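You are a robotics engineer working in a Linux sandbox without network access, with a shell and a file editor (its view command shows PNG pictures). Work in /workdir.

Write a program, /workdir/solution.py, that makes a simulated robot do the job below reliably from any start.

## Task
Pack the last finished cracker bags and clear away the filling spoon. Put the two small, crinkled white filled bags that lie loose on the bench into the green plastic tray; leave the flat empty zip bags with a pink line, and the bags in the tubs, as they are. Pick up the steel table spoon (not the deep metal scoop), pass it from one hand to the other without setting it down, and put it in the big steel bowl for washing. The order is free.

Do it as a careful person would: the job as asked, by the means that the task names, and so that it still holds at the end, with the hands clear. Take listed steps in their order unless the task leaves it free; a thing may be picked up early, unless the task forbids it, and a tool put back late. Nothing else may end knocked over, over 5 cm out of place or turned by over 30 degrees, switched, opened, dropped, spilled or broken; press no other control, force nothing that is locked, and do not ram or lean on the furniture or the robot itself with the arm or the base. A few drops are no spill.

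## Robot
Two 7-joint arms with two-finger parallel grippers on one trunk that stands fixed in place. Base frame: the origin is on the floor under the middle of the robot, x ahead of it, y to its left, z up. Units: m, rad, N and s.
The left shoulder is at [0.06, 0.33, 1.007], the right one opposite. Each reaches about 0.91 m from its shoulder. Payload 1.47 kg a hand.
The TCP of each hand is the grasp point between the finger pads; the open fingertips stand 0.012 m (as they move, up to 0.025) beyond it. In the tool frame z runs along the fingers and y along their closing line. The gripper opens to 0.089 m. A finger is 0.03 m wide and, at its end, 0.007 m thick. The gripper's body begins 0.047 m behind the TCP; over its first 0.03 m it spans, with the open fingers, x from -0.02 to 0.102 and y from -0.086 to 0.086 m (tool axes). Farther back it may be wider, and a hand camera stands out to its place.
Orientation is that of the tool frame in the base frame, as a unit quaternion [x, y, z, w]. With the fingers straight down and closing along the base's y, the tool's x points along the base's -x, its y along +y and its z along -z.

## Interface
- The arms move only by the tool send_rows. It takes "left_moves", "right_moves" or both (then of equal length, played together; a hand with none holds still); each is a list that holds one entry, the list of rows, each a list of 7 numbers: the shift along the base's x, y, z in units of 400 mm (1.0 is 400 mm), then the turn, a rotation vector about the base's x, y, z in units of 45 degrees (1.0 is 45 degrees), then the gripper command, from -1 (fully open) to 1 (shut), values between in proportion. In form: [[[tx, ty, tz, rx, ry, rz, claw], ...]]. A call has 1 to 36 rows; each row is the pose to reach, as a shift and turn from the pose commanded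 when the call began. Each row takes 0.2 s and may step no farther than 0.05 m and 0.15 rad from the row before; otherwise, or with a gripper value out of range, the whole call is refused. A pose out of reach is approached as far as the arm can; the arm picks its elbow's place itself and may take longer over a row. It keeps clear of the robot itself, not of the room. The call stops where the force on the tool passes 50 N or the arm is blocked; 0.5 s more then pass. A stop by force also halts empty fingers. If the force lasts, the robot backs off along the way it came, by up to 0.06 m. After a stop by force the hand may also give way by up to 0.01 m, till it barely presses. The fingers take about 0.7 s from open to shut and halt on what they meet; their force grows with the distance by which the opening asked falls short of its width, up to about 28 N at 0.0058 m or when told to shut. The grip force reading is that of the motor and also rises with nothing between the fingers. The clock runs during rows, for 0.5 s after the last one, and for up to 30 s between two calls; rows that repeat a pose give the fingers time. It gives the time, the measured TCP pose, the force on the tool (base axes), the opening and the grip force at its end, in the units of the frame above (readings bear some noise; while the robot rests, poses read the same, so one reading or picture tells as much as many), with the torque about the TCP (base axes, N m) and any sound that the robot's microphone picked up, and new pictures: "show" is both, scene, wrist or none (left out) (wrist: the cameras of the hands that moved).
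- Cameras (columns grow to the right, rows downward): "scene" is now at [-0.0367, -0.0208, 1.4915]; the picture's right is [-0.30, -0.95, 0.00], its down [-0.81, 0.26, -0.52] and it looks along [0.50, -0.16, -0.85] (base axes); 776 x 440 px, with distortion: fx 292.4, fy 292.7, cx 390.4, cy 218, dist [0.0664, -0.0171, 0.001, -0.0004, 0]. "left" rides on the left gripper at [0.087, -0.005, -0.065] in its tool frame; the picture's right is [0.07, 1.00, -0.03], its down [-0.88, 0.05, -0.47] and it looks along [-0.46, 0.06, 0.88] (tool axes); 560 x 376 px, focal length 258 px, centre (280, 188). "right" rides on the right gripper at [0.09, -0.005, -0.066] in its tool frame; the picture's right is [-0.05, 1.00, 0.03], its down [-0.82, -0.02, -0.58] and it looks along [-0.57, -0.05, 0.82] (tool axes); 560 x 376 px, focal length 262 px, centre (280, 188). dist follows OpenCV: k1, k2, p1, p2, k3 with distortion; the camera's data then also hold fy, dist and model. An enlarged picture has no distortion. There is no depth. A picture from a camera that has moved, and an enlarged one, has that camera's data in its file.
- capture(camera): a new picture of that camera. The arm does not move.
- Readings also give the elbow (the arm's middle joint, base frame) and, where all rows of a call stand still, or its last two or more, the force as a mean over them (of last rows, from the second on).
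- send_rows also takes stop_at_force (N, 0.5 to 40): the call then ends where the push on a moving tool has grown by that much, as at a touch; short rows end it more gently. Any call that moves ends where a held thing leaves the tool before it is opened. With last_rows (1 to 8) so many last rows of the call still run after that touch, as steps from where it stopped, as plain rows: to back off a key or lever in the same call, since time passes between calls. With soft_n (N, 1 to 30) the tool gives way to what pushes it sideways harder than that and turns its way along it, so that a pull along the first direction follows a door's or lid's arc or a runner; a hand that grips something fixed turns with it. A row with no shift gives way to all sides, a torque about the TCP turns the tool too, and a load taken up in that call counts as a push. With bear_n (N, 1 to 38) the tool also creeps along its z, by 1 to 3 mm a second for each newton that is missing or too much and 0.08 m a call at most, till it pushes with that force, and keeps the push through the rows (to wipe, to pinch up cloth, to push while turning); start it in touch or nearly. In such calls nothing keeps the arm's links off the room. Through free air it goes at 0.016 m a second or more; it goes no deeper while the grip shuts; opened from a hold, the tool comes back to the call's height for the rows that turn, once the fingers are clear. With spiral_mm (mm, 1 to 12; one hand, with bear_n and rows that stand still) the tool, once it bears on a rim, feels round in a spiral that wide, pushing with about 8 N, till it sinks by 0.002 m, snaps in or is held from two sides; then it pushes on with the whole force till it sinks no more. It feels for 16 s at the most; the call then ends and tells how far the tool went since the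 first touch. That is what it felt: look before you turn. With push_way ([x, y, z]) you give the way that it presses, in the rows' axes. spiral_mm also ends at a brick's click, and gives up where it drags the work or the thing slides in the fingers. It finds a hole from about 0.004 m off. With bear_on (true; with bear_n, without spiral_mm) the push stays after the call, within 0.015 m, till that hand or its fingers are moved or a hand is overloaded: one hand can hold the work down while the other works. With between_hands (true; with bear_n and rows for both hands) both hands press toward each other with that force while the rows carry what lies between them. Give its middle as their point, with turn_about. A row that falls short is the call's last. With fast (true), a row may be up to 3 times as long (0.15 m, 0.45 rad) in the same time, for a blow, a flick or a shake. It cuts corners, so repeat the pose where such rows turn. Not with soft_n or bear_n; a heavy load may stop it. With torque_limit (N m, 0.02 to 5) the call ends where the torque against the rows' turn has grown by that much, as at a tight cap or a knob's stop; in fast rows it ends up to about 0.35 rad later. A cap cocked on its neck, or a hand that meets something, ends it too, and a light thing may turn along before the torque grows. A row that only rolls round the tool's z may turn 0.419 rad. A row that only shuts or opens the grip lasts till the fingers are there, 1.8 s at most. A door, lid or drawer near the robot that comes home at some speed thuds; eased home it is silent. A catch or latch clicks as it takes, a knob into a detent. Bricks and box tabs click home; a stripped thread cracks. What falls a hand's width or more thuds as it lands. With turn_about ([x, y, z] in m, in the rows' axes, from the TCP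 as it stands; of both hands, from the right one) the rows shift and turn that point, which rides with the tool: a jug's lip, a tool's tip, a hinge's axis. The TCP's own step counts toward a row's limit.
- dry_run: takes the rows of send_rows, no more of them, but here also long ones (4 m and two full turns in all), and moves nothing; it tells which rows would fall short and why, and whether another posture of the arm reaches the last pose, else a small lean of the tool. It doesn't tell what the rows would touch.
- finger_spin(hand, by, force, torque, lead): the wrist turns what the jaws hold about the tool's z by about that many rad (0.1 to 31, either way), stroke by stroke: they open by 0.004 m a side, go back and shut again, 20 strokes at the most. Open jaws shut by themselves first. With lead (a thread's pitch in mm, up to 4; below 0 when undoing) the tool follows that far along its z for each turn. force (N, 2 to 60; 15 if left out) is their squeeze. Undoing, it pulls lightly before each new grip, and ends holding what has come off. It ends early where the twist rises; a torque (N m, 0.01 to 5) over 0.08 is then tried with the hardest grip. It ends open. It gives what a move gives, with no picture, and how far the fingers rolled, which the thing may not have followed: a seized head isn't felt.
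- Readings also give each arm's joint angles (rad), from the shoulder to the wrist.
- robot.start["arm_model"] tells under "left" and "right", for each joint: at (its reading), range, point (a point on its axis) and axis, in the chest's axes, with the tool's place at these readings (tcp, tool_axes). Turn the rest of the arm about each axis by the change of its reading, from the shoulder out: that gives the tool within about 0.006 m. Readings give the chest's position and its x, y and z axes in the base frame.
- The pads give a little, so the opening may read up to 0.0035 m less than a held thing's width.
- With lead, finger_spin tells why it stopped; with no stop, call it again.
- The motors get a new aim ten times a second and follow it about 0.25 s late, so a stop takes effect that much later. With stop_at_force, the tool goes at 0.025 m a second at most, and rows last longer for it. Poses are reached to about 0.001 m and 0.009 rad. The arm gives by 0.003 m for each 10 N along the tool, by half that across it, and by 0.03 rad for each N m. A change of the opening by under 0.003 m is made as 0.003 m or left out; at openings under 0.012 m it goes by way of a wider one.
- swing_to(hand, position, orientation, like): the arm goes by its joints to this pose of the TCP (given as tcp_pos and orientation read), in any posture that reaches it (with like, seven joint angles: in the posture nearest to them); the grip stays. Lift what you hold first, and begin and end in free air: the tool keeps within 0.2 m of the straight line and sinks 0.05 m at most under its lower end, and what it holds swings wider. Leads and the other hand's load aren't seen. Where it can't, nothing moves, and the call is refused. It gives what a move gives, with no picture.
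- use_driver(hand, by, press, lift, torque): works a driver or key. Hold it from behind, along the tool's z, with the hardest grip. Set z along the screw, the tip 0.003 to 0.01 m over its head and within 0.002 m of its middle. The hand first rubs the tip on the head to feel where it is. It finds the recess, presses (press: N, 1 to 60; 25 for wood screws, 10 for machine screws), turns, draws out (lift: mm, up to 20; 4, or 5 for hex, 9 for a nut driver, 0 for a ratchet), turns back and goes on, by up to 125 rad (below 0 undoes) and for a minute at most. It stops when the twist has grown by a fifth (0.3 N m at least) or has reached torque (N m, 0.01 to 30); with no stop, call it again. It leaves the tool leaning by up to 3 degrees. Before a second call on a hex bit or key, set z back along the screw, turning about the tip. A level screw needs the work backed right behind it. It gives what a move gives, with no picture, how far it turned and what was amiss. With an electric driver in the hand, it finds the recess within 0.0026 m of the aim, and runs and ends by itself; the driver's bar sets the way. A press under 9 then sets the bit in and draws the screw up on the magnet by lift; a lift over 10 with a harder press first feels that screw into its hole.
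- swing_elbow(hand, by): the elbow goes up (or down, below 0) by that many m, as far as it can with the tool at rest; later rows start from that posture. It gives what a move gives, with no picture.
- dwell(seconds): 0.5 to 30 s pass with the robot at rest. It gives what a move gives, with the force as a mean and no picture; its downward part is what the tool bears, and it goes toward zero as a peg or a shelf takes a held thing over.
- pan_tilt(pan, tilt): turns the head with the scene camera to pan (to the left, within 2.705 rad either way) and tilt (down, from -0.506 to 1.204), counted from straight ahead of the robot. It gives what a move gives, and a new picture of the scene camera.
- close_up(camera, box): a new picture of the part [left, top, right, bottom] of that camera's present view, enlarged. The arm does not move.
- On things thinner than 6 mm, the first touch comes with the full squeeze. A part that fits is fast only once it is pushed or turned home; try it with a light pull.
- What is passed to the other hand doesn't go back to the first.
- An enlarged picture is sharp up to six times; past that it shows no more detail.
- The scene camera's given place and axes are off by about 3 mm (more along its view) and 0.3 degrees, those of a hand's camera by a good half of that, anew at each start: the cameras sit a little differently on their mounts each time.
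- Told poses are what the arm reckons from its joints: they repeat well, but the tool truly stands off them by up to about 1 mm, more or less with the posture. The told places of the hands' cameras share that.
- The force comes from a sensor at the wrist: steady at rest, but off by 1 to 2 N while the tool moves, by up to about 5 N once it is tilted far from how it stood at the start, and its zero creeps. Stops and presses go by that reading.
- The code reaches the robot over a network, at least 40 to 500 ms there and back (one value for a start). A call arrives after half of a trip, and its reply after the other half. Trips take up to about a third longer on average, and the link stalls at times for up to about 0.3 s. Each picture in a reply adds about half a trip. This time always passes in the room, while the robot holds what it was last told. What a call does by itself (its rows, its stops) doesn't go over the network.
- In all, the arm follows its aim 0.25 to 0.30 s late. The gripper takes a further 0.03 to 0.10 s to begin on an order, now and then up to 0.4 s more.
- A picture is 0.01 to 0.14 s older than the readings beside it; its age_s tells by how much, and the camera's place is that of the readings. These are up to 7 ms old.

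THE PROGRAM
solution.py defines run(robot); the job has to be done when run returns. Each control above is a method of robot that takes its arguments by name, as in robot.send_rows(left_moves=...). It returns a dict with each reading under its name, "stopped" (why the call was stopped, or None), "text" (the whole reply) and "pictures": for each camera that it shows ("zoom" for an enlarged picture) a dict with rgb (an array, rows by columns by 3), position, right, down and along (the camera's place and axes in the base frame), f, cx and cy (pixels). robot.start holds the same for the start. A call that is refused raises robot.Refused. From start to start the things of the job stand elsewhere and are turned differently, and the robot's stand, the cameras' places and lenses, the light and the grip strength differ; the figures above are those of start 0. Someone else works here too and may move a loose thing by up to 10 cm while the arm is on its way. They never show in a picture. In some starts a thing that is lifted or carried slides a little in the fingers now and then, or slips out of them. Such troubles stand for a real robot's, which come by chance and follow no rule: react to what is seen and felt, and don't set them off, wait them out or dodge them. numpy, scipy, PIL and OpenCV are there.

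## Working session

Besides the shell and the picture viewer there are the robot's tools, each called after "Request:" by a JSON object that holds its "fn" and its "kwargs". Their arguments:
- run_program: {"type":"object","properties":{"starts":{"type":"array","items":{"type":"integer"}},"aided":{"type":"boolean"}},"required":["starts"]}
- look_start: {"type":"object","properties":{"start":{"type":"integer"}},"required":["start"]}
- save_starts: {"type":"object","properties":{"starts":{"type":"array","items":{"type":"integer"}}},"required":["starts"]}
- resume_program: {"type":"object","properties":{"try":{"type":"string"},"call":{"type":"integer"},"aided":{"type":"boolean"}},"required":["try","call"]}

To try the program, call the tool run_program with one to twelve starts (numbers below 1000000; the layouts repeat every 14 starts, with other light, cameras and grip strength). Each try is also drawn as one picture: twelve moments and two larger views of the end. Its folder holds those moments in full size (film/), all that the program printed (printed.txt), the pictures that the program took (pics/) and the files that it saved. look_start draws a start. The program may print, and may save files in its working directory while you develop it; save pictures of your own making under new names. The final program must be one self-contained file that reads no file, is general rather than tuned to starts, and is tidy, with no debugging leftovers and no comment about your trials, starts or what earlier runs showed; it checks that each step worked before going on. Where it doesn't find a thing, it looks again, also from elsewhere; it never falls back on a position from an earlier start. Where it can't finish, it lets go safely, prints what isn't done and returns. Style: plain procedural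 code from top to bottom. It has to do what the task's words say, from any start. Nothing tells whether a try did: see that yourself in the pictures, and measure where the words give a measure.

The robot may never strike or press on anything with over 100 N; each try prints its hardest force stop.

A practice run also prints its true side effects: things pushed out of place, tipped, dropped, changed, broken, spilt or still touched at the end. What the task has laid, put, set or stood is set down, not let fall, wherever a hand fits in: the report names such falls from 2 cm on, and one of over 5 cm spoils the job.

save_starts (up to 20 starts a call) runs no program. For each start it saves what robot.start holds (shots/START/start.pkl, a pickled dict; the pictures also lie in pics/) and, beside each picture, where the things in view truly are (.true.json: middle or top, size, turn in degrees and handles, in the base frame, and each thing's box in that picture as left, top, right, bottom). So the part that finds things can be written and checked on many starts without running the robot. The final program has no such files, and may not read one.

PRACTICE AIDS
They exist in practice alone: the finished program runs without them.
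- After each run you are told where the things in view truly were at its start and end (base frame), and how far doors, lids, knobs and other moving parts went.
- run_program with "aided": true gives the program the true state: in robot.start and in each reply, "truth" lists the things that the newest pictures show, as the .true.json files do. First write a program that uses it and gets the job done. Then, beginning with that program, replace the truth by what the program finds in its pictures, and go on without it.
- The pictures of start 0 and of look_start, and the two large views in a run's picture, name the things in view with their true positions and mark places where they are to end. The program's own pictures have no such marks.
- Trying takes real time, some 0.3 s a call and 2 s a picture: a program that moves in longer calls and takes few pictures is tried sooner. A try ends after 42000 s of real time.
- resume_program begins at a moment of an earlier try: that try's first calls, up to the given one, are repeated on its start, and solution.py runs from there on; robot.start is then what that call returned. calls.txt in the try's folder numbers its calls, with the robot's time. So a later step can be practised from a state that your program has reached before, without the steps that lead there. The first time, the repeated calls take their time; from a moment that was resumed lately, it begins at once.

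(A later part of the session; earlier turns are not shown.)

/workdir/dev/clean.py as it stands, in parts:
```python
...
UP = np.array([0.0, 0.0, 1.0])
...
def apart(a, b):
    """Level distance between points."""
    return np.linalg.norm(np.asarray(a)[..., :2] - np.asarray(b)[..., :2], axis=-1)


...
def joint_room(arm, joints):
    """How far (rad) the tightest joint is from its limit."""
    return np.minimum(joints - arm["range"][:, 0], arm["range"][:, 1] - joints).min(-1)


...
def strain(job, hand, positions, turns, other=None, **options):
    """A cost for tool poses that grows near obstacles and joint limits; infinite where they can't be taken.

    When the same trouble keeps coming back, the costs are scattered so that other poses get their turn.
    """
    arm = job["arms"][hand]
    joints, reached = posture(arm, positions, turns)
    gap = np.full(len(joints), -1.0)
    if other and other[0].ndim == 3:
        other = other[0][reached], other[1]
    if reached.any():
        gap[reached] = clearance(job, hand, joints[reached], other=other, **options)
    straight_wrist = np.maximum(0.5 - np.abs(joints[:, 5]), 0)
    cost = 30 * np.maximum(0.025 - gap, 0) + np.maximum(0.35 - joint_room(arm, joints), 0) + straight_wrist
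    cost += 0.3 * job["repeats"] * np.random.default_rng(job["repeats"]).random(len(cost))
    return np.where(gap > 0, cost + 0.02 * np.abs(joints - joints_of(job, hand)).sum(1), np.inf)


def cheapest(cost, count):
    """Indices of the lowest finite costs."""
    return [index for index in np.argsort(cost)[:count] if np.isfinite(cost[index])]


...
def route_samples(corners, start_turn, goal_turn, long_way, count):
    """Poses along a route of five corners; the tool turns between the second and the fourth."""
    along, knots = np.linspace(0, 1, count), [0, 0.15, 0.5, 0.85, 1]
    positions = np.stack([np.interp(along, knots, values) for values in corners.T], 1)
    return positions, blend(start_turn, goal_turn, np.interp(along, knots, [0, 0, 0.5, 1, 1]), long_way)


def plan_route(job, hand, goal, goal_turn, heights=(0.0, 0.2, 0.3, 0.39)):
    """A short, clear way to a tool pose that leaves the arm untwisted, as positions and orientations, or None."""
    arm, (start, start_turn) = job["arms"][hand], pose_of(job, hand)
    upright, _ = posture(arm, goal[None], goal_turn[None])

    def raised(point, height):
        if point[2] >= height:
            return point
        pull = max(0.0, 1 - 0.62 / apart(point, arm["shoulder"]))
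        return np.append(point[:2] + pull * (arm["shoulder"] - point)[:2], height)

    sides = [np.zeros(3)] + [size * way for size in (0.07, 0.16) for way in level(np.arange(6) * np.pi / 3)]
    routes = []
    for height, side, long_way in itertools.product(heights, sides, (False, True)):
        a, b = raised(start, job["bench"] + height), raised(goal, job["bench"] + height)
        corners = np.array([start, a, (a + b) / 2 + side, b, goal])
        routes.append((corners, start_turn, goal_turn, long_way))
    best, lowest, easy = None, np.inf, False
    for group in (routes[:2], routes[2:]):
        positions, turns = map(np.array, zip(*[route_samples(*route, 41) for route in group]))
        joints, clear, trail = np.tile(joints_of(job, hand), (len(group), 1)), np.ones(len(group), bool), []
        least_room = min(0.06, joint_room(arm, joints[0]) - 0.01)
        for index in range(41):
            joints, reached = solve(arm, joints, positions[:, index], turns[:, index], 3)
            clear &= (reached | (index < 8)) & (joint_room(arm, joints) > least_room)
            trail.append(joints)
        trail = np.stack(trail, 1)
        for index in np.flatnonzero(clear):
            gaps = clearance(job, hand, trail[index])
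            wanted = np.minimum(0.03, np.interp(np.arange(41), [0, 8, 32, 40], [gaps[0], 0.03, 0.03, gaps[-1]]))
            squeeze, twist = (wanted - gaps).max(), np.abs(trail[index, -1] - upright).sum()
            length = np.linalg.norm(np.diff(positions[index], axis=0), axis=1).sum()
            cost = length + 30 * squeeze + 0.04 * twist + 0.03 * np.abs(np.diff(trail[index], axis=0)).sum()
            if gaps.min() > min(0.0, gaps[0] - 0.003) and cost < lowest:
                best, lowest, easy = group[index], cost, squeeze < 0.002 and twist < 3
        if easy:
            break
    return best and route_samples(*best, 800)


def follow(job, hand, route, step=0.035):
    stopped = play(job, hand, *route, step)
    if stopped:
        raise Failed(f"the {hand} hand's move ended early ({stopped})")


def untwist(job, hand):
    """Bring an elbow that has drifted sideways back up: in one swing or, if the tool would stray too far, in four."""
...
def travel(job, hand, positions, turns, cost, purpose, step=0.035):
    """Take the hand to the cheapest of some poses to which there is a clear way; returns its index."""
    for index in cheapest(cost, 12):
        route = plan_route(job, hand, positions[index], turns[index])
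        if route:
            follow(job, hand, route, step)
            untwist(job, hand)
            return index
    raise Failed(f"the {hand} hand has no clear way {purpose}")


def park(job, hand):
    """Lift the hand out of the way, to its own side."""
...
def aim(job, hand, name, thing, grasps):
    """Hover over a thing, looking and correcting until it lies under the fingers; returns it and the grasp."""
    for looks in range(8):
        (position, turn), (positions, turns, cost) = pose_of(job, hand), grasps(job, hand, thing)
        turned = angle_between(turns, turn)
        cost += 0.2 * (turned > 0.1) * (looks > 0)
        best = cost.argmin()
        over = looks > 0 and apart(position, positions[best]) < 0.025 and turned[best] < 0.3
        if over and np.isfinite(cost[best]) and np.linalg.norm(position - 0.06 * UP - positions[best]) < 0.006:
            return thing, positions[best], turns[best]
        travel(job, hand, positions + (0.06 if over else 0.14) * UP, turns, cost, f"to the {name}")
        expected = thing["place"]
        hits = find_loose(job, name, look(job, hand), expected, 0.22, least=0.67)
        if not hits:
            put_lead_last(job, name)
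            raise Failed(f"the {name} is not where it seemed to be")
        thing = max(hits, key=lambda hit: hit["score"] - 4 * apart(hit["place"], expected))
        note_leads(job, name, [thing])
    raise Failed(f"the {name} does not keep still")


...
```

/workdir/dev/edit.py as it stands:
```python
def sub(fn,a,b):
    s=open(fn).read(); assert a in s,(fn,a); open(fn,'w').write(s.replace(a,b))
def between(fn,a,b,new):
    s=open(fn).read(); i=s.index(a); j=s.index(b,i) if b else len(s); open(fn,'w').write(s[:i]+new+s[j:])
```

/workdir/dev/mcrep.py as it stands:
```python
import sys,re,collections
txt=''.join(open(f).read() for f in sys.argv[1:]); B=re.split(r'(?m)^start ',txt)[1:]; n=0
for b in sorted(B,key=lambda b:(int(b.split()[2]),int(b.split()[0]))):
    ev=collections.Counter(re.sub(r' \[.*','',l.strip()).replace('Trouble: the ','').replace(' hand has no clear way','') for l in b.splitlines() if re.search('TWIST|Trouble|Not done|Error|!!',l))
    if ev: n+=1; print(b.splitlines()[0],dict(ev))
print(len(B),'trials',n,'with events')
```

```bash
cd /workdir/dev && export OMP_NUM_THREADS=1 OPENBLAS_NUM_THREADS=1 && (SRC=/tmp/v1.py python mc.py -v 114 71 2>&1 | grep -B5 -A2 -E "unreach|Trouble" | cut -c1-170 | head -40 > /tmp/x1.txt & SRC=/tmp/v1.py python mc.py -v 25 2>&1 | grep -B7 -m3 "unreach" | cut -c1-170 > /tmp/x2.txt; wait); cat /tmp/x1.txt /tmp/x2.txt; grep -n "plan_route" p*.py
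```

```text
  bag right tray local [-0.092, -0.048] yaw 0 lean 24
      right to a viewpoint [0.838, -0.114, 1.014] z [0.7, -0.2, -0.7] q [0.3, 0.9, 0.1, 0.9, -0.7, 0.9, 1.1] rank 0 gap [0.067]
      right to a viewpoint [0.321, -0.008, 1.032] z [0.5, -0.0, -0.9] q [0.7, -0.5, 0.4, 2.4, -0.4, 0.9, 1.2] rank 0 gap [0.111]
      right to the spoon [0.342, -0.027, 0.882] z [-0.0, 0.0, -1.0] q [0.4, -0.1, 0.4, 2.4, 0.0, 0.8, 2.8] rank 0 gap [0.132]
      right to the spoon [0.344, -0.027, 0.802] z [-0.0, 0.0, -1.0] q [0.4, 0.1, 0.4, 2.4, -0.1, 0.6, 2.9] rank 0 gap [0.089]
   !! unreachable right [0.342, -0.026, 0.741] [0.44, 0.31, 0.35, 2.45, -0.26, 0.42, 3.06]
   !! unreachable right [0.342, -0.026, 0.738] [0.45, 0.32, 0.34, 2.44, -0.27, 0.41, 3.07]
   !! unreachable right [0.342, -0.026, 0.741] [0.44, 0.31, 0.35, 2.45, -0.26, 0.42, 3.06]
  grasp lean 0 gap 0.029 q6 0.42
   !! unreachable right [0.342, -0.026, 0.741] [0.44, 0.31, 0.35, 2.45, -0.26, 0.42, 3.06]
   !! unreachable right [0.342, -0.026, 0.741] [0.44, 0.31, 0.35, 2.45, -0.26, 0.42, 3.06]
  handover right n 1175 cost 1.99 at [0.462, -0.121, 0.808] h 0.094 lean 32 giver z [-0.0, 0.26, -0.97] taker z [0.0, -0.29, -0.96] 1.0s
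      right to the meeting place [0.462, -0.121, 0.808] z [-0.0, 0.3, -1.0] q [-0.0, 0.2, 0.4, 2.4, 0.3, 0.5, 1.7] rank 0 gap [0.095]
--
      right to the bag [0.615, -0.069, 0.882] z [-0.0, 0.0, -1.0] q [0.4, 0.6, 0.1, 1.5, -0.1, 1.1, 2.9] rank 1 gap [0.053]
      right to the bag [0.615, -0.069, 0.882] z [-0.0, 0.0, -1.0] q [0.4, 0.6, 0.1, 1.5, -0.1, 1.1, 2.9] rank 1 gap [0.053]
      right to the bag [0.615, -0.071, 0.882] z [-0.0, 0.0, -1.0] q [0.4, 0.6, 0.1, 1.5, -0.0, 1.1, 3.0] rank 1 gap [0.056]
      right to the bag [0.614, -0.069, 0.882] z [-0.0, 0.0, -1.0] q [0.4, 0.6, 0.1, 1.5, -0.1, 1.1, 2.9] rank 1 gap [0.054]
      right to the bag [0.615, -0.069, 0.882] z [-0.0, 0.0, -1.0] q [0.4, 0.6, 0.1, 1.5, -0.1, 1.1, 2.9] rank 1 gap [0.053]
Trouble: the bag does not keep still.
      right to a viewpoint [0.577, -0.023, 1.031] z [0.2, -0.4, -0.9] q [0.6, 0.5, 0.2, 1.2, -0.6, 1.6, 1.9] rank 0 gap [0.084]
      right to the bag [0.615, -0.07, 0.882] z [-0.0, 0.0, -1.0] q [0.4, 0.6, 0.1, 1.5, -0.1, 1.1, 2.9] rank 2 gap [0.053]
      left to a viewpoint [0.65, 0.192, 0.932] z [0.5, 0.2, -0.9] q [0.2, 0.3, 0.1, 2.0, -0.6, 0.6, 1.1] rank 0 gap [0.117]
      left to the tray [0.668, 0.168, 0.852] z [-0.0, -0.0, -1.0] q [-0.0, 0.7, 0.4, 1.5, -0.3, 1.1, -0.3] rank 0 gap [0.062]
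  bag left tray local [0.0, -0.048] yaw 0 lean 0
      left to a viewpoint [0.652, 0.228, 1.051] z [0.5, -0.2, -0.9] q [-0.3, 0.1, 0.5, 1.9, 0.1, 0.6, -0.3] rank 0 gap [0.157]
      left to a viewpoint [0.437, 0.46, 1.052] z [0.5, 0.2, -0.9] q [-0.6, -0.7, 0.2, 2.6, 0.2, 0.7, -0.1] rank 0 gap [0.046]
      left to the bag [0.451, 0.578, 0.897] z [-0.0, 0.0, -1.0] q [-0.2, 0.1, -0.3, 2.2, 0.0, 0.9, -3.0] rank 0 gap [0.076]
      left to the bag [0.45, 0.58, 0.817] z [-0.0, 0.0, -1.0] q [-0.2, 0.2, -0.3, 2.3, 0.1, 0.7, -2.9] rank 1 gap [0.078]
   !! unreachable left [0.45, 0.58, 0.786] [-0.27, 0.3, -0.3, 2.27, 0.15, 0.6, -3.06]
   !! unreachable left [0.45, 0.58, 0.783] [-0.27, 0.3, -0.3, 2.27, 0.16, 0.59, -3.06]
   !! unreachable left [0.45, 0.58, 0.78] [-0.27, 0.31, -0.29, 2.27, 0.16, 0.58, -3.06]
p2_arm.py:256:def plan_route(job, hand, goal, goal_turn, heights=(0.0, 0.2, 0.3, 0.39)):
p2_arm.py:324:        route = plan_route(job, hand, positions[index], turns[index])
p4_job.py:455:        route = plan_route(loaded, hand, positions[index], turns[index], heights=[0.0])
```

```bash
cd /workdir/dev && export OMP_NUM_THREADS=1 OPENBLAS_NUM_THREADS=1 && python3 - <<'E'
from edit import *
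sub('p2_arm.py','"""A short, clear way to a tool pose that leaves the arm untwisted, as positions and orientations, or None."""','"""A short, clear way to a tool pose (positions and orientations, or None), and whether it twists the arm."""')
sub('p2_arm.py',"    best, lowest, easy = None, np.inf, False\n","    best, lowest, tight, twisted = None, np.inf, True, False\n")
sub('p2_arm.py',"""                best, lowest, easy = group[index], cost, squeeze < 0.002 and twist < 3
        if easy:
            break
    return best and route_samples(*best, 800)
""","""                best, lowest, tight, twisted = group[index], cost, squeeze > 0.002, twist > 3
        if not tight and not twisted:
            break
    return best and route_samples(*best, 800), twisted
""")
sub('p2_arm.py','''    """Take the hand to the cheapest of some poses to which there is a clear way; returns its index."""
    for index in cheapest(cost, 12):
        route = plan_route(job, hand, positions[index], turns[index])
''','''    """Take the hand to the cheapest of some poses to which there is a clear way; returns its index.

    A way that would twist the arm is broken off halfway to bring the elbow back up.
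    """
    for index in cheapest(cost, 12):
        route, twisted = plan_route(job, hand, positions[index], turns[index])
        if twisted:
            follow(job, hand, [poses[:len(poses) // 2] for poses in route], step)
            untwist(job, hand)
            route, _ = plan_route(job, hand, positions[index], turns[index])
''')
sub('p4_job.py',"route = plan_route(loaded","route, _ = plan_route(loaded")
sub('p2_arm.py',"+ np.maximum(0.35 - joint_room(arm, joints), 0) +","+ 2 * np.maximum(0.45 - joint_room(arm, joints), 0) +")
sub('p4_job.py',"        cost += 0.2 * (turned > 0.1) * (looks > 0)\n","        cost += 0.2 * looks * (turned > 0.1)\n")
sub('p4_job.py',"apart(position, positions[best]) < 0.025 and","apart(position, positions[best]) < 0.035 and")
sub('p4_job.py','''        travel(job, hand, positions + (0.06 if over else 0.14) * UP, turns, cost, f"to the {name}")
''','''        rise = 0.06 * UP if over else 0.135 * UP + 0.02 * (job["arms"][hand]["shoulder"] - positions)
        travel(job, hand, positions + rise, turns, cost, f"to the {name}")
''')
E
./build.sh; cp clean.py /tmp/v2.py; (SRC=/tmp/v2.py python mc.py $(seq 0 2 335) > /tmp/mc2a.txt 2>&1 & SRC=/tmp/v2.py python mc.py $(seq 1 2 335) > /tmp/mc2b.txt 2>&1; wait); python mcrep.py /tmp/mc2?.txt | cut -c1-260
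```

```text
1518 lines
Still running in the background as job /tmp/bash_jobs.1000/1c7458b7deb3 (pid 12855).
```

```bash
cd /workdir/dev; cat /tmp/bash_jobs.1000/1c7458b7deb3/rc 2>/dev/null; cat /tmp/bash_jobs.1000/1c7458b7deb3/stdout | tail -60; wc -l /tmp/mc2?.txt; ps aux | grep mc.py | head
```

```text
1518 lines
  1296 /tmp/mc2a.txt
  1368 /tmp/mc2b.txt
  2664 total
agent    13210  0.0  0.0   4320  2648 ?        S    14:44   0:00 grep mc.py
```

```bash
cd /workdir/dev; cat p1_head.py p2_arm.py
```

```text
"""Pack the two loose cracker bags into the tray, hand the spoon over and lay it in the steel bowl.

Things are found by matching their outlines in pictures flattened onto level planes. Moves are
chosen on a model of the arms (a chain of balls) that is kept clear of the tubs, bowl and tray.
Every grasp is aimed from a fresh close look, gets its height by touch and is checked afterwards.
"""
import contextlib
import itertools

import cv2
import numpy as np
from scipy.spatial.transform import Rotation

HANDS = ("left", "right")
OTHER = {"left": "right", "right": "left"}
UP = np.array([0.0, 0.0, 1.0])
FULL_OPENING = 0.089
EASY_REACH, FULL_REACH = 0.75, 0.82
NO_LOAD = np.zeros((0, 4))
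FELL_SHORT = "the arm fell short"

# Nominal shapes of the things (m); heights count from the bench top.
BENCH_GUESS = 0.72
BAG_LENGTH, BAG_WIDTH, BAG_SEAM = 0.092, 0.062, 0.010
TRAY_LENGTH, TRAY_WIDTH, TRAY_RIM, TRAY_FLOOR = 0.340, 0.241, 0.045, 0.004
TUB_RADIUS, TUB_FOOT, TUB_RIM = 0.133, 0.110, 0.245
BOWL_RADIUS, BOWL_RIM = 0.130, 0.122
BOWL_WALL = np.array([(0.0, 0.004), (0.044, 0.004), (0.065, 0.017), (0.090, 0.042),  # radius, height
                      (0.105, 0.070), (0.123, 0.122)])
SPOON = np.array([(-0.094, 0.003, 0.003), (-0.088, 0.006, 0.003), (-0.070, 0.006, 0.003),  # along, half
                  (-0.040, 0.005, 0.006), (0.000, 0.004, 0.012), (0.030, 0.003, 0.016),  # width, height
                  (0.038, 0.008, 0.015), (0.045, 0.015, 0.014), (0.055, 0.019, 0.014),
                  (0.064, 0.019, 0.014), (0.075, 0.017, 0.014), (0.087, 0.011, 0.014),
                  (0.094, 0.003, 0.014)])

# Finger openings and grip places (m); the places count along the spoon, from its middle toward its head.
BAG_OPENING, BAG_GRIP, BAG_RELEASE = 0.084, 0.040, 0.070
SPOON_OPENING, HANDLE_OPENING, SPOON_RELEASE = 0.040, 0.045, 0.030
HEAD, NECK, HANDLE, HANDLE_DEPTH = 0.064, 0.008, -0.052, 0.004
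STAND_OFF = 0.07
RIM_OPENING, RIM_GRIP, RIM_LEAN = 0.050, (0.112, 0.096), np.radians(26)


class Failed(Exception):
    """A step did not work; the message says which."""


class Missing(Failed):
    """A thing can't be found from anywhere."""


# ---------------------------------------------------------------- geometry

def level(azimuth):
    """Level unit vectors that point toward the given azimuths."""
    azimuth = np.asarray(azimuth, float)
    return np.stack([np.cos(azimuth), np.sin(azimuth), np.zeros_like(azimuth)], -1)


def spin(yaw, pitch=0.0, roll=0.0):
    """Rotation matrices from turns about z, then the new y, then the new x."""
    return Rotation.from_euler("ZYX", np.stack(np.broadcast_arrays(yaw, pitch, roll), -1)).as_matrix()


def hand_down(azimuth, lean=0.0):
    """Tool orientations with the fingers down and the camera toward the azimuth; a lean raises the camera."""
    return spin(azimuth, -np.asarray(lean), np.pi)


def every(*choices):
    """All combinations of the choices, one array for each."""
    return np.array(list(itertools.product(*choices)), float).T


def apart(a, b):
    """Level distance between points."""
    return np.linalg.norm(np.asarray(a)[..., :2] - np.asarray(b)[..., :2], axis=-1)


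def at_height(places, height):
    """The points at a height over or under some places."""
    return np.insert(np.asarray(places, float)[..., :2], 2, height, axis=-1)


def wrapped(angles):
    return (angles + np.pi) % (2 * np.pi) - np.pi


def angle_between(a, b):
    return Rotation.from_matrix(a @ np.swapaxes(b, -1, -2)).magnitude()


def blend(start, goal, shares, long_way=False):
    """Orientations between two: the least tilt, and a turn about the vertical (either way round)."""
    change = Rotation.from_matrix(goal @ start.T)
    yaw = 2 * np.arctan2(*change.as_quat(canonical=True)[2:])
    tilt = (Rotation.from_rotvec(-yaw * UP) * change).as_rotvec()
    if long_way:
        yaw -= np.copysign(2 * np.pi, yaw)
    return spin(shares * yaw) @ Rotation.from_rotvec(shares[:, None] * tilt).as_matrix() @ start
# ---------------------------------------------------------------- model of the arms

def read_arm(start, hand):
    model, chest = start["arm_model"][hand], np.array(start["chest position"])
    axes = np.array(model["axis"])
    return {"at": np.array(model["at"]), "range": np.array(model["range"]),
            "points": np.array(model["point"]) + chest, "axes": axes / np.linalg.norm(axes, axis=1)[:, None],
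            "tcp": np.array(model["tcp"]) + chest, "shoulder": np.array(model["point"][1]) + chest,
            "tool": Rotation.from_matrix(np.array(model["tool_axes"]).T).as_matrix()}


def forward(arm, joints):
    """Tool positions, tool orientations, joint points and joint axes for rows of joint angles."""
    turn, shift = np.tile(np.eye(3), (len(joints), 1, 1)), np.zeros((len(joints), 3))
    points, axes = [], []
    for point, axis, angle in zip(arm["points"], arm["axes"], (joints - arm["at"]).T[..., None, None]):
        points.append(turn @ point + shift)
        axes.append(turn @ axis)
        cross = np.cross(np.eye(3), axis)
        turn = turn @ (np.eye(3) + np.sin(angle) * cross + (1 - np.cos(angle)) * (cross @ cross))
        shift = points[-1] - turn @ point
    return turn @ arm["tcp"] + shift, turn @ arm["tool"], np.stack(points, 1), np.stack(axes, 1)


def solve(arm, joints, positions, turns, rounds):
    """Joint angles near the given ones for tool poses, and which of the poses they reach."""
    for _ in range(rounds):
        tcp, tool, points, axes = forward(arm, joints)
        miss = np.hstack([positions - tcp, 0.25 * Rotation.from_matrix(turns @ tool.transpose(0, 2, 1)).as_rotvec()])
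        jacobian = np.concatenate([np.cross(axes, tcp[:, None] - points), 0.25 * axes], 2)
        normal = jacobian.transpose(0, 2, 1) @ jacobian + 1e-4 * np.eye(6)
        step = (jacobian @ np.linalg.solve(normal, miss[..., None]))[..., 0]
        joints = joints + step / np.maximum(1, np.abs(step).max(1, keepdims=True) / 0.4)
    stretch = np.linalg.norm(points[:, 5] - points[:, 1], axis=1)
    return joints, (np.linalg.norm(miss, axis=1) < 0.004) & (stretch < 0.642)


def joint_room(arm, joints):
    """How far (rad) the tightest joint is from its limit."""
    return np.minimum(joints - arm["range"][:, 0], arm["range"][:, 1] - joints).min(-1)


def posture(arm, positions, turns):
    """Elbow-up joint angles for tool poses, and which of the poses the arm can take."""
    out = positions - 0.2 * turns[:, :, 2] - arm["shoulder"]
    joints = np.tile([0.0, 0.1, 0.0, 1.9, 0.0, 1.1, 0.0], (len(positions), 1))
    joints[:, 0] = np.arctan2(out[:, 1], out[:, 0]) * arm["axes"][0, 2]
    _, tool, _, axes = forward(arm, joints)
    change = Rotation.from_matrix(turns @ tool.transpose(0, 2, 1)).as_quat(canonical=True)
    joints[:, 6] = 2 * np.arctan2((change[:, :3] * axes[:, 6]).sum(1), change[:, 3])
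    joints, reached = solve(arm, joints, positions, turns, 16)
    joints[:, 6] = wrapped(joints[:, 6])
    return joints, reached & (joint_room(arm, joints) > 0.1)


def fingertip(opening):
    """How far the fingertips stand beyond the TCP."""
    return float(np.interp(opening, [0.0, 0.03, 0.045, 0.06, 0.075, 0.089],
                           [0.0245, 0.025, 0.0238, 0.0212, 0.0175, 0.0125]))


def hand_balls(opening):
    """Rows of x, y, z, radius in the tool frame; the first eight are the fingers' ends."""
    tip, y = fingertip(opening), opening / 2
    half = [(-0.008, y + 0.003, tip - 0.008, 0.008), (0.008, y + 0.003, tip - 0.008, 0.008),
            (-0.006, y + 0.006, tip - 0.024, 0.010), (0.006, y + 0.006, tip - 0.024, 0.010),
            (0, y + 0.010, tip - 0.043, 0.017), (0, y + 0.022, tip - 0.060, 0.018),
            (0, 0.044, -0.074, 0.022), (0, 0.028, -0.095, 0.032), (0, 0.018, -0.125, 0.040)]
    pairs = [(x, side * y, z, radius) for x, y, z, radius in half for side in (-1, 1)]
    body = [(0, 0, -0.065, 0.022), (0, 0, -0.16, 0.043), (0, 0, -0.20, 0.045)]
    camera = [(0.090, 0, -0.070, 0.022), (0.068, 0, -0.095, 0.012), (0.048, 0, -0.115, 0.012)]
    return np.array(pairs + body + camera)


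def arm_balls(arm, joints, tool_balls):
    """Centres and radii of the balls on the tool, followed by those of the wrist, the arm and its foot."""
    tcp, tool, points, _ = forward(arm, joints)
    centres, radii = [tcp[:, None] + tool_balls[:, :3] @ tool.transpose(0, 2, 1)], [tool_balls[:, 3]]
    chain = [points[:, 6] - 0.09 * tool[:, :, 2], points[:, 5], points[:, 3], points[:, 1], points[:, 1] - 0.3 * UP]
    for a, b, count, radius in zip(chain, chain[1:], (2, 6, 4, 3), (0.055, 0.065, 0.105, 0.085)):
        centres.append(a[:, None] + (b - a)[:, None] * (np.arange(count) / count)[:, None])
        radii.append(np.full(count, radius))
    return np.concatenate(centres, 1), np.concatenate(radii)


def balls_now(job, hand):
    tool_balls = np.vstack([hand_balls(opening_of(job, hand)), job["load"][hand]])
    centres, radii = arm_balls(job["arms"][hand], joints_of(job, hand)[None], tool_balls)
    return centres[0], radii


def swept_load(job, hand):
    """The balls of a hand's load; those of the spoon are repeated where it may swing down to in the fingers."""
    load = job["load"][hand]
    if job["held"][hand] != "spoon":
        return load
    turn = job["grip"][hand][1]
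    swings = turn.T @ spin(0, np.radians([0, 25, 50, 80])) @ turn
    return np.vstack([np.column_stack([load[:, :3] @ swing.T, load[:, 3]]) for swing in swings])


def gap_to_vessel(centres, place, wall, hollow=False):
    """Distance from points to a round vessel that stands at a place; wall holds rows of radius and height."""
    radius, height = apart(centres, place), centres[..., 2] - place[2]
    gap = np.full(radius.shape, np.inf)
    edge = np.vstack([wall, wall[-1] * [1 if hollow else 0, 1] + 1e-6])
    for (r0, h0), (r1, h1) in zip(edge, edge[1:]):
        dr, dh = r1 - r0, h1 - h0
        share = np.clip(((radius - r0) * dr + (height - h0) * dh) / (dr * dr + dh * dh), 0, 1)
        gap = np.minimum(gap, np.hypot(radius - r0 - share * dr, height - h0 - share * dh))
    inside = (height < wall[-1, 1]) & (radius < np.interp(height, wall[:, 1], wall[:, 0]))
    return np.where(inside & (not hollow), -gap, gap)


def in_tray_frame(tray, points):
    return (np.asarray(points) - tray["place"]) @ spin(tray["yaw"])


def gap_to_tray(centres, tray):
    """Distance from points to the tray's walls."""
    local = in_tray_frame(tray, centres)
    outside = np.abs(local[..., :2]) - (tray["size"] / 2 - 0.008)
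    level_gap = np.linalg.norm(np.maximum(outside, 0), axis=-1) - np.minimum(outside.max(-1), 0)
    return np.hypot(level_gap, np.maximum(local[..., 2] - TRAY_RIM, 0)) - 0.004


def clearance(job, hand, joints, opening=None, other=None, into_bowl=False):
    """The least gap between the arm, with its load, and the room or the other arm, for rows of joint angles."""
    arm, load = job["arms"][hand], swept_load(job, hand)
    own = hand_balls(opening_of(job, hand) if opening is None else opening)
    centres, radii = arm_balls(arm, joints, np.vstack([own, load]))
    centres, radii = centres[:, :-3], radii[:-3]
    index = np.arange(len(radii))
    is_load = (index >= len(own)) & (index < len(own) + len(load))
    up_to_wrist = index < len(own) + len(load) + 3
    gaps = [np.where((index < 8) | is_load, np.inf, centres[..., 2] - job["bench"]),
            np.where(up_to_wrist, apart(centres, arm["shoulder"]) - 0.1, np.inf),
            apart(centres, job["arms"][OTHER[hand]]["shoulder"]) - 0.15]
    for tub in job["tubs"]:
        wall = np.array([(TUB_FOOT, 0.0), (tub["radius"], tub["rim"] - 0.02), (tub["radius"], tub["rim"] + 0.04)])
        gaps.append(gap_to_vessel(centres, tub["place"], wall) - 0.01)
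    if job["bowl"] and job["bowl"]["held by"] != hand:
        gap = gap_to_vessel(centres, job["bowl"]["place"], BOWL_WALL, into_bowl) - (0 if into_bowl else 0.012)
        gaps.append(np.where(is_load & into_bowl, np.inf, gap))
    if job["tray"]:
        gaps.append(gap_to_tray(centres, job["tray"]))
    other_centres, other_radii = other or balls_now(job, OTHER[hand])
    other_centres = np.broadcast_to(other_centres, (len(centres), len(other_radii), 3))
    squares = ((centres ** 2).sum(2)[..., None] + (other_centres ** 2).sum(2)[:, None]
               - 2 * centres @ other_centres.transpose(0, 2, 1))
    gaps.append((np.sqrt(np.abs(squares)) - other_radii).min(2))
    return (np.min(gaps, 0) - radii).min(1)


def strain(job, hand, positions, turns, other=None, **options):
    """A cost for tool poses that grows near obstacles and joint limits; infinite where they can't be taken.

    When the same trouble keeps coming back, the costs are scattered so that other poses get their turn.
    """
    arm = job["arms"][hand]
    joints, reached = posture(arm, positions, turns)
    gap = np.full(len(joints), -1.0)
    if other and other[0].ndim == 3:
        other = other[0][reached], other[1]
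    if reached.any():
        gap[reached] = clearance(job, hand, joints[reached], other=other, **options)
    straight_wrist = np.maximum(0.5 - np.abs(joints[:, 5]), 0)
    cost = 30 * np.maximum(0.025 - gap, 0) + 2 * np.maximum(0.45 - joint_room(arm, joints), 0) + straight_wrist
    cost += 0.3 * job["repeats"] * np.random.default_rng(job["repeats"]).random(len(cost))
    return np.where(gap > 0, cost + 0.02 * np.abs(joints - joints_of(job, hand)).sum(1), np.inf)


def cheapest(cost, count):
    """Indices of the lowest finite costs."""
    return [index for index in np.argsort(cost)[:count] if np.isfinite(cost[index])]


# ---------------------------------------------------------------- moving

def command(job, name, **arguments):
    try:
        reply = getattr(job["robot"], name)(**arguments)
    except job["robot"].Refused as refusal:
        raise Failed(f"{name} was refused") from refusal
    job["now"].update(reply)
    return reply


def pose_of(job, hand):
    return np.array(job["now"][hand + "_tcp_pos"]), Rotation.from_quat(job["now"][hand + "_orientation"]).as_matrix()


def joints_of(job, hand):
    return np.array(job["now"][hand + "_joint angles"])


def opening_of(job, hand):
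    return job["now"][hand + "_width"]


def set_grip(job, hand, opening):
    job["claw"][hand] = 1 - 2 * opening / FULL_OPENING
    command(job, "send_rows", **{hand + "_moves": [[[0.0] * 6 + [job["claw"][hand]]] * 2]})


def play(job, hand, positions, turns, step, **options):
    """Send a finely sampled path as rows no longer than step; returns why it was stopped, or None."""
    effort = np.maximum(np.linalg.norm(np.diff(positions, axis=0), axis=1) / step,
                        angle_between(turns[1:], turns[:-1]) / min(0.125, 4 * step))
    effort = np.concatenate([[0], np.cumsum(effort + 1e-9)])
    marks = np.searchsorted(effort, np.linspace(0, effort[-1], int(effort[-1]) + 2)[1:])
    for first in range(0, len(marks), 36):
        chunk = marks[first:first + 36]
        position, turn = pose_of(job, hand)
        rows = np.column_stack([(positions[chunk] - position) / 0.4,
                                Rotation.from_matrix(turns[chunk] @ turn.T).as_rotvec() / (np.pi / 4),
                                np.full(len(chunk), job["claw"][hand])])
        stopped = command(job, "send_rows", **{hand + "_moves": [rows.tolist()]}, **options)["stopped"]
        position, turn = pose_of(job, hand)
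        if stopped:
            return stopped
        if np.linalg.norm(position - positions[chunk[-1]]) > 0.02 or angle_between(turn, turns[chunk[-1]]) > 0.12:
            return FELL_SHORT
    return None


def slide(job, hand, position, turn=None, step=0.025, **options):
    """Move in a straight line; returns why the move was stopped, or None."""
    start, start_turn = pose_of(job, hand)
    shares = np.linspace(0, 1, 200)
    turns = blend(start_turn, start_turn if turn is None else turn, shares)
    return play(job, hand, start + shares[:, None] * (position - start), turns, step, **options)


def move_straight(job, hand, position, turn=None, step=0.025):
    stopped = slide(job, hand, position, turn, step)
    if stopped:
        raise Failed(f"the {hand} hand's move ended early ({stopped})")


def touch(job, hand, way, distance, force):
    """Go slowly along a direction until the tool meets something; returns whether it did."""
    stopped = slide(job, hand, pose_of(job, hand)[0] + distance * way, step=0.003, stop_at_force=force)
    if stopped == FELL_SHORT:
        raise Failed(f"the {hand} hand's move ended early ({stopped})")
    return stopped is not None


def route_samples(corners, start_turn, goal_turn, long_way, count):
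    """Poses along a route of five corners; the tool turns between the second and the fourth."""
    along, knots = np.linspace(0, 1, count), [0, 0.15, 0.5, 0.85, 1]
    positions = np.stack([np.interp(along, knots, values) for values in corners.T], 1)
    return positions, blend(start_turn, goal_turn, np.interp(along, knots, [0, 0, 0.5, 1, 1]), long_way)


def plan_route(job, hand, goal, goal_turn, heights=(0.0, 0.2, 0.3, 0.39)):
    """A short, clear way to a tool pose (positions and orientations, or None), and whether it twists the arm."""
    arm, (start, start_turn) = job["arms"][hand], pose_of(job, hand)
    upright, _ = posture(arm, goal[None], goal_turn[None])

    def raised(point, height):
        if point[2] >= height:
            return point
        pull = max(0.0, 1 - 0.62 / apart(point, arm["shoulder"]))
        return np.append(point[:2] + pull * (arm["shoulder"] - point)[:2], height)

    sides = [np.zeros(3)] + [size * way for size in (0.07, 0.16) for way in level(np.arange(6) * np.pi / 3)]
    routes = []
    for height, side, long_way in itertools.product(heights, sides, (False, True)):
        a, b = raised(start, job["bench"] + height), raised(goal, job["bench"] + height)
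        corners = np.array([start, a, (a + b) / 2 + side, b, goal])
        routes.append((corners, start_turn, goal_turn, long_way))
    best, lowest, tight, twisted = None, np.inf, True, False
    for group in (routes[:2], routes[2:]):
        positions, turns = map(np.array, zip(*[route_samples(*route, 41) for route in group]))
        joints, clear, trail = np.tile(joints_of(job, hand), (len(group), 1)), np.ones(len(group), bool), []
        least_room = min(0.06, joint_room(arm, joints[0]) - 0.01)
        for index in range(41):
            joints, reached = solve(arm, joints, positions[:, index], turns[:, index], 3)
            clear &= (reached | (index < 8)) & (joint_room(arm, joints) > least_room)
            trail.append(joints)
        trail = np.stack(trail, 1)
        for index in np.flatnonzero(clear):
            gaps = clearance(job, hand, trail[index])
            wanted = np.minimum(0.03, np.interp(np.arange(41), [0, 8, 32, 40], [gaps[0], 0.03, 0.03, gaps[-1]]))
            squeeze, twist = (wanted - gaps).max(), np.abs(trail[index, -1] - upright).sum()
            length = np.linalg.norm(np.diff(positions[index], axis=0), axis=1).sum()
            cost = length + 30 * squeeze + 0.04 * twist + 0.03 * np.abs(np.diff(trail[index], axis=0)).sum()
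            if gaps.min() > min(0.0, gaps[0] - 0.003) and cost < lowest:
                best, lowest, tight, twisted = group[index], cost, squeeze > 0.002, twist > 3
        if not tight and not twisted:
            break
    return best and route_samples(*best, 800), twisted


def follow(job, hand, route, step=0.035):
    stopped = play(job, hand, *route, step)
    if stopped:
        raise Failed(f"the {hand} hand's move ended early ({stopped})")


def untwist(job, hand):
    """Bring an elbow that has drifted sideways back up: in one swing or, if the tool would stray too far, in four."""
    arm, (position, turn) = job["arms"][hand], pose_of(job, hand)
    (upright,), (reached,) = posture(arm, position[None], turn[None])
    leeway = min(0.06, (position[2] - job["bench"] - 0.07) / 2)
    for swings_left in (1, 4, 3, 2, 1):
        joints = joints_of(job, hand)
        drift = wrapped(joints - upright)
        if not reached or abs(drift[2]) < 0.5:
            return
        (stage,), _ = solve(arm, (joints - drift / swings_left)[None], position[None], turn[None], 6)
        way = np.linspace(joints, stage, 12)
        stray = np.linalg.norm(forward(arm, way)[0] - position, axis=1).max()
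        if stray < leeway and joint_room(arm, stage) > 0.05 and clearance(job, hand, way).min() > 0.005:
            with contextlib.suppress(Failed):
                command(job, "swing_to", hand=hand, position=position.tolist(),
                        orientation=Rotation.from_matrix(turn).as_quat().tolist(), like=stage.tolist())


def travel(job, hand, positions, turns, cost, purpose, step=0.035):
    """Take the hand to the cheapest of some poses to which there is a clear way; returns its index.

    A way that would twist the arm is broken off halfway to bring the elbow back up.
    """
    for index in cheapest(cost, 12):
        route, twisted = plan_route(job, hand, positions[index], turns[index])
        if twisted:
            follow(job, hand, [poses[:len(poses) // 2] for poses in route], step)
            untwist(job, hand)
            route, _ = plan_route(job, hand, positions[index], turns[index])
        if route:
            follow(job, hand, route, step)
            untwist(job, hand)
            return index
    raise Failed(f"the {hand} hand has no clear way {purpose}")


def park(job, hand):
    """Lift the hand out of the way, to its own side."""
    shoulder = job["arms"][hand]["shoulder"]
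    side = np.sign(shoulder[1])
    swing, yaw = every(np.radians([35, 55, 75]), np.radians(np.arange(0, 360, 30)))
    positions = shoulder + 0.36 * level(side * swing) + 0.12 * UP
    if np.linalg.norm(positions - pose_of(job, hand)[0], axis=1).min() > 0.02:
        turns = hand_down(yaw)
        cost = strain(job, hand, positions, turns) + 0.3 * swing - 0.1 * np.cos(yaw - side * swing)
        travel(job, hand, positions, turns, cost, "to its resting place")


def nearest_hand(job, *places):
    return min(HANDS, key=lambda hand: max(apart(place, job["arms"][hand]["shoulder"]) for place in places))
```

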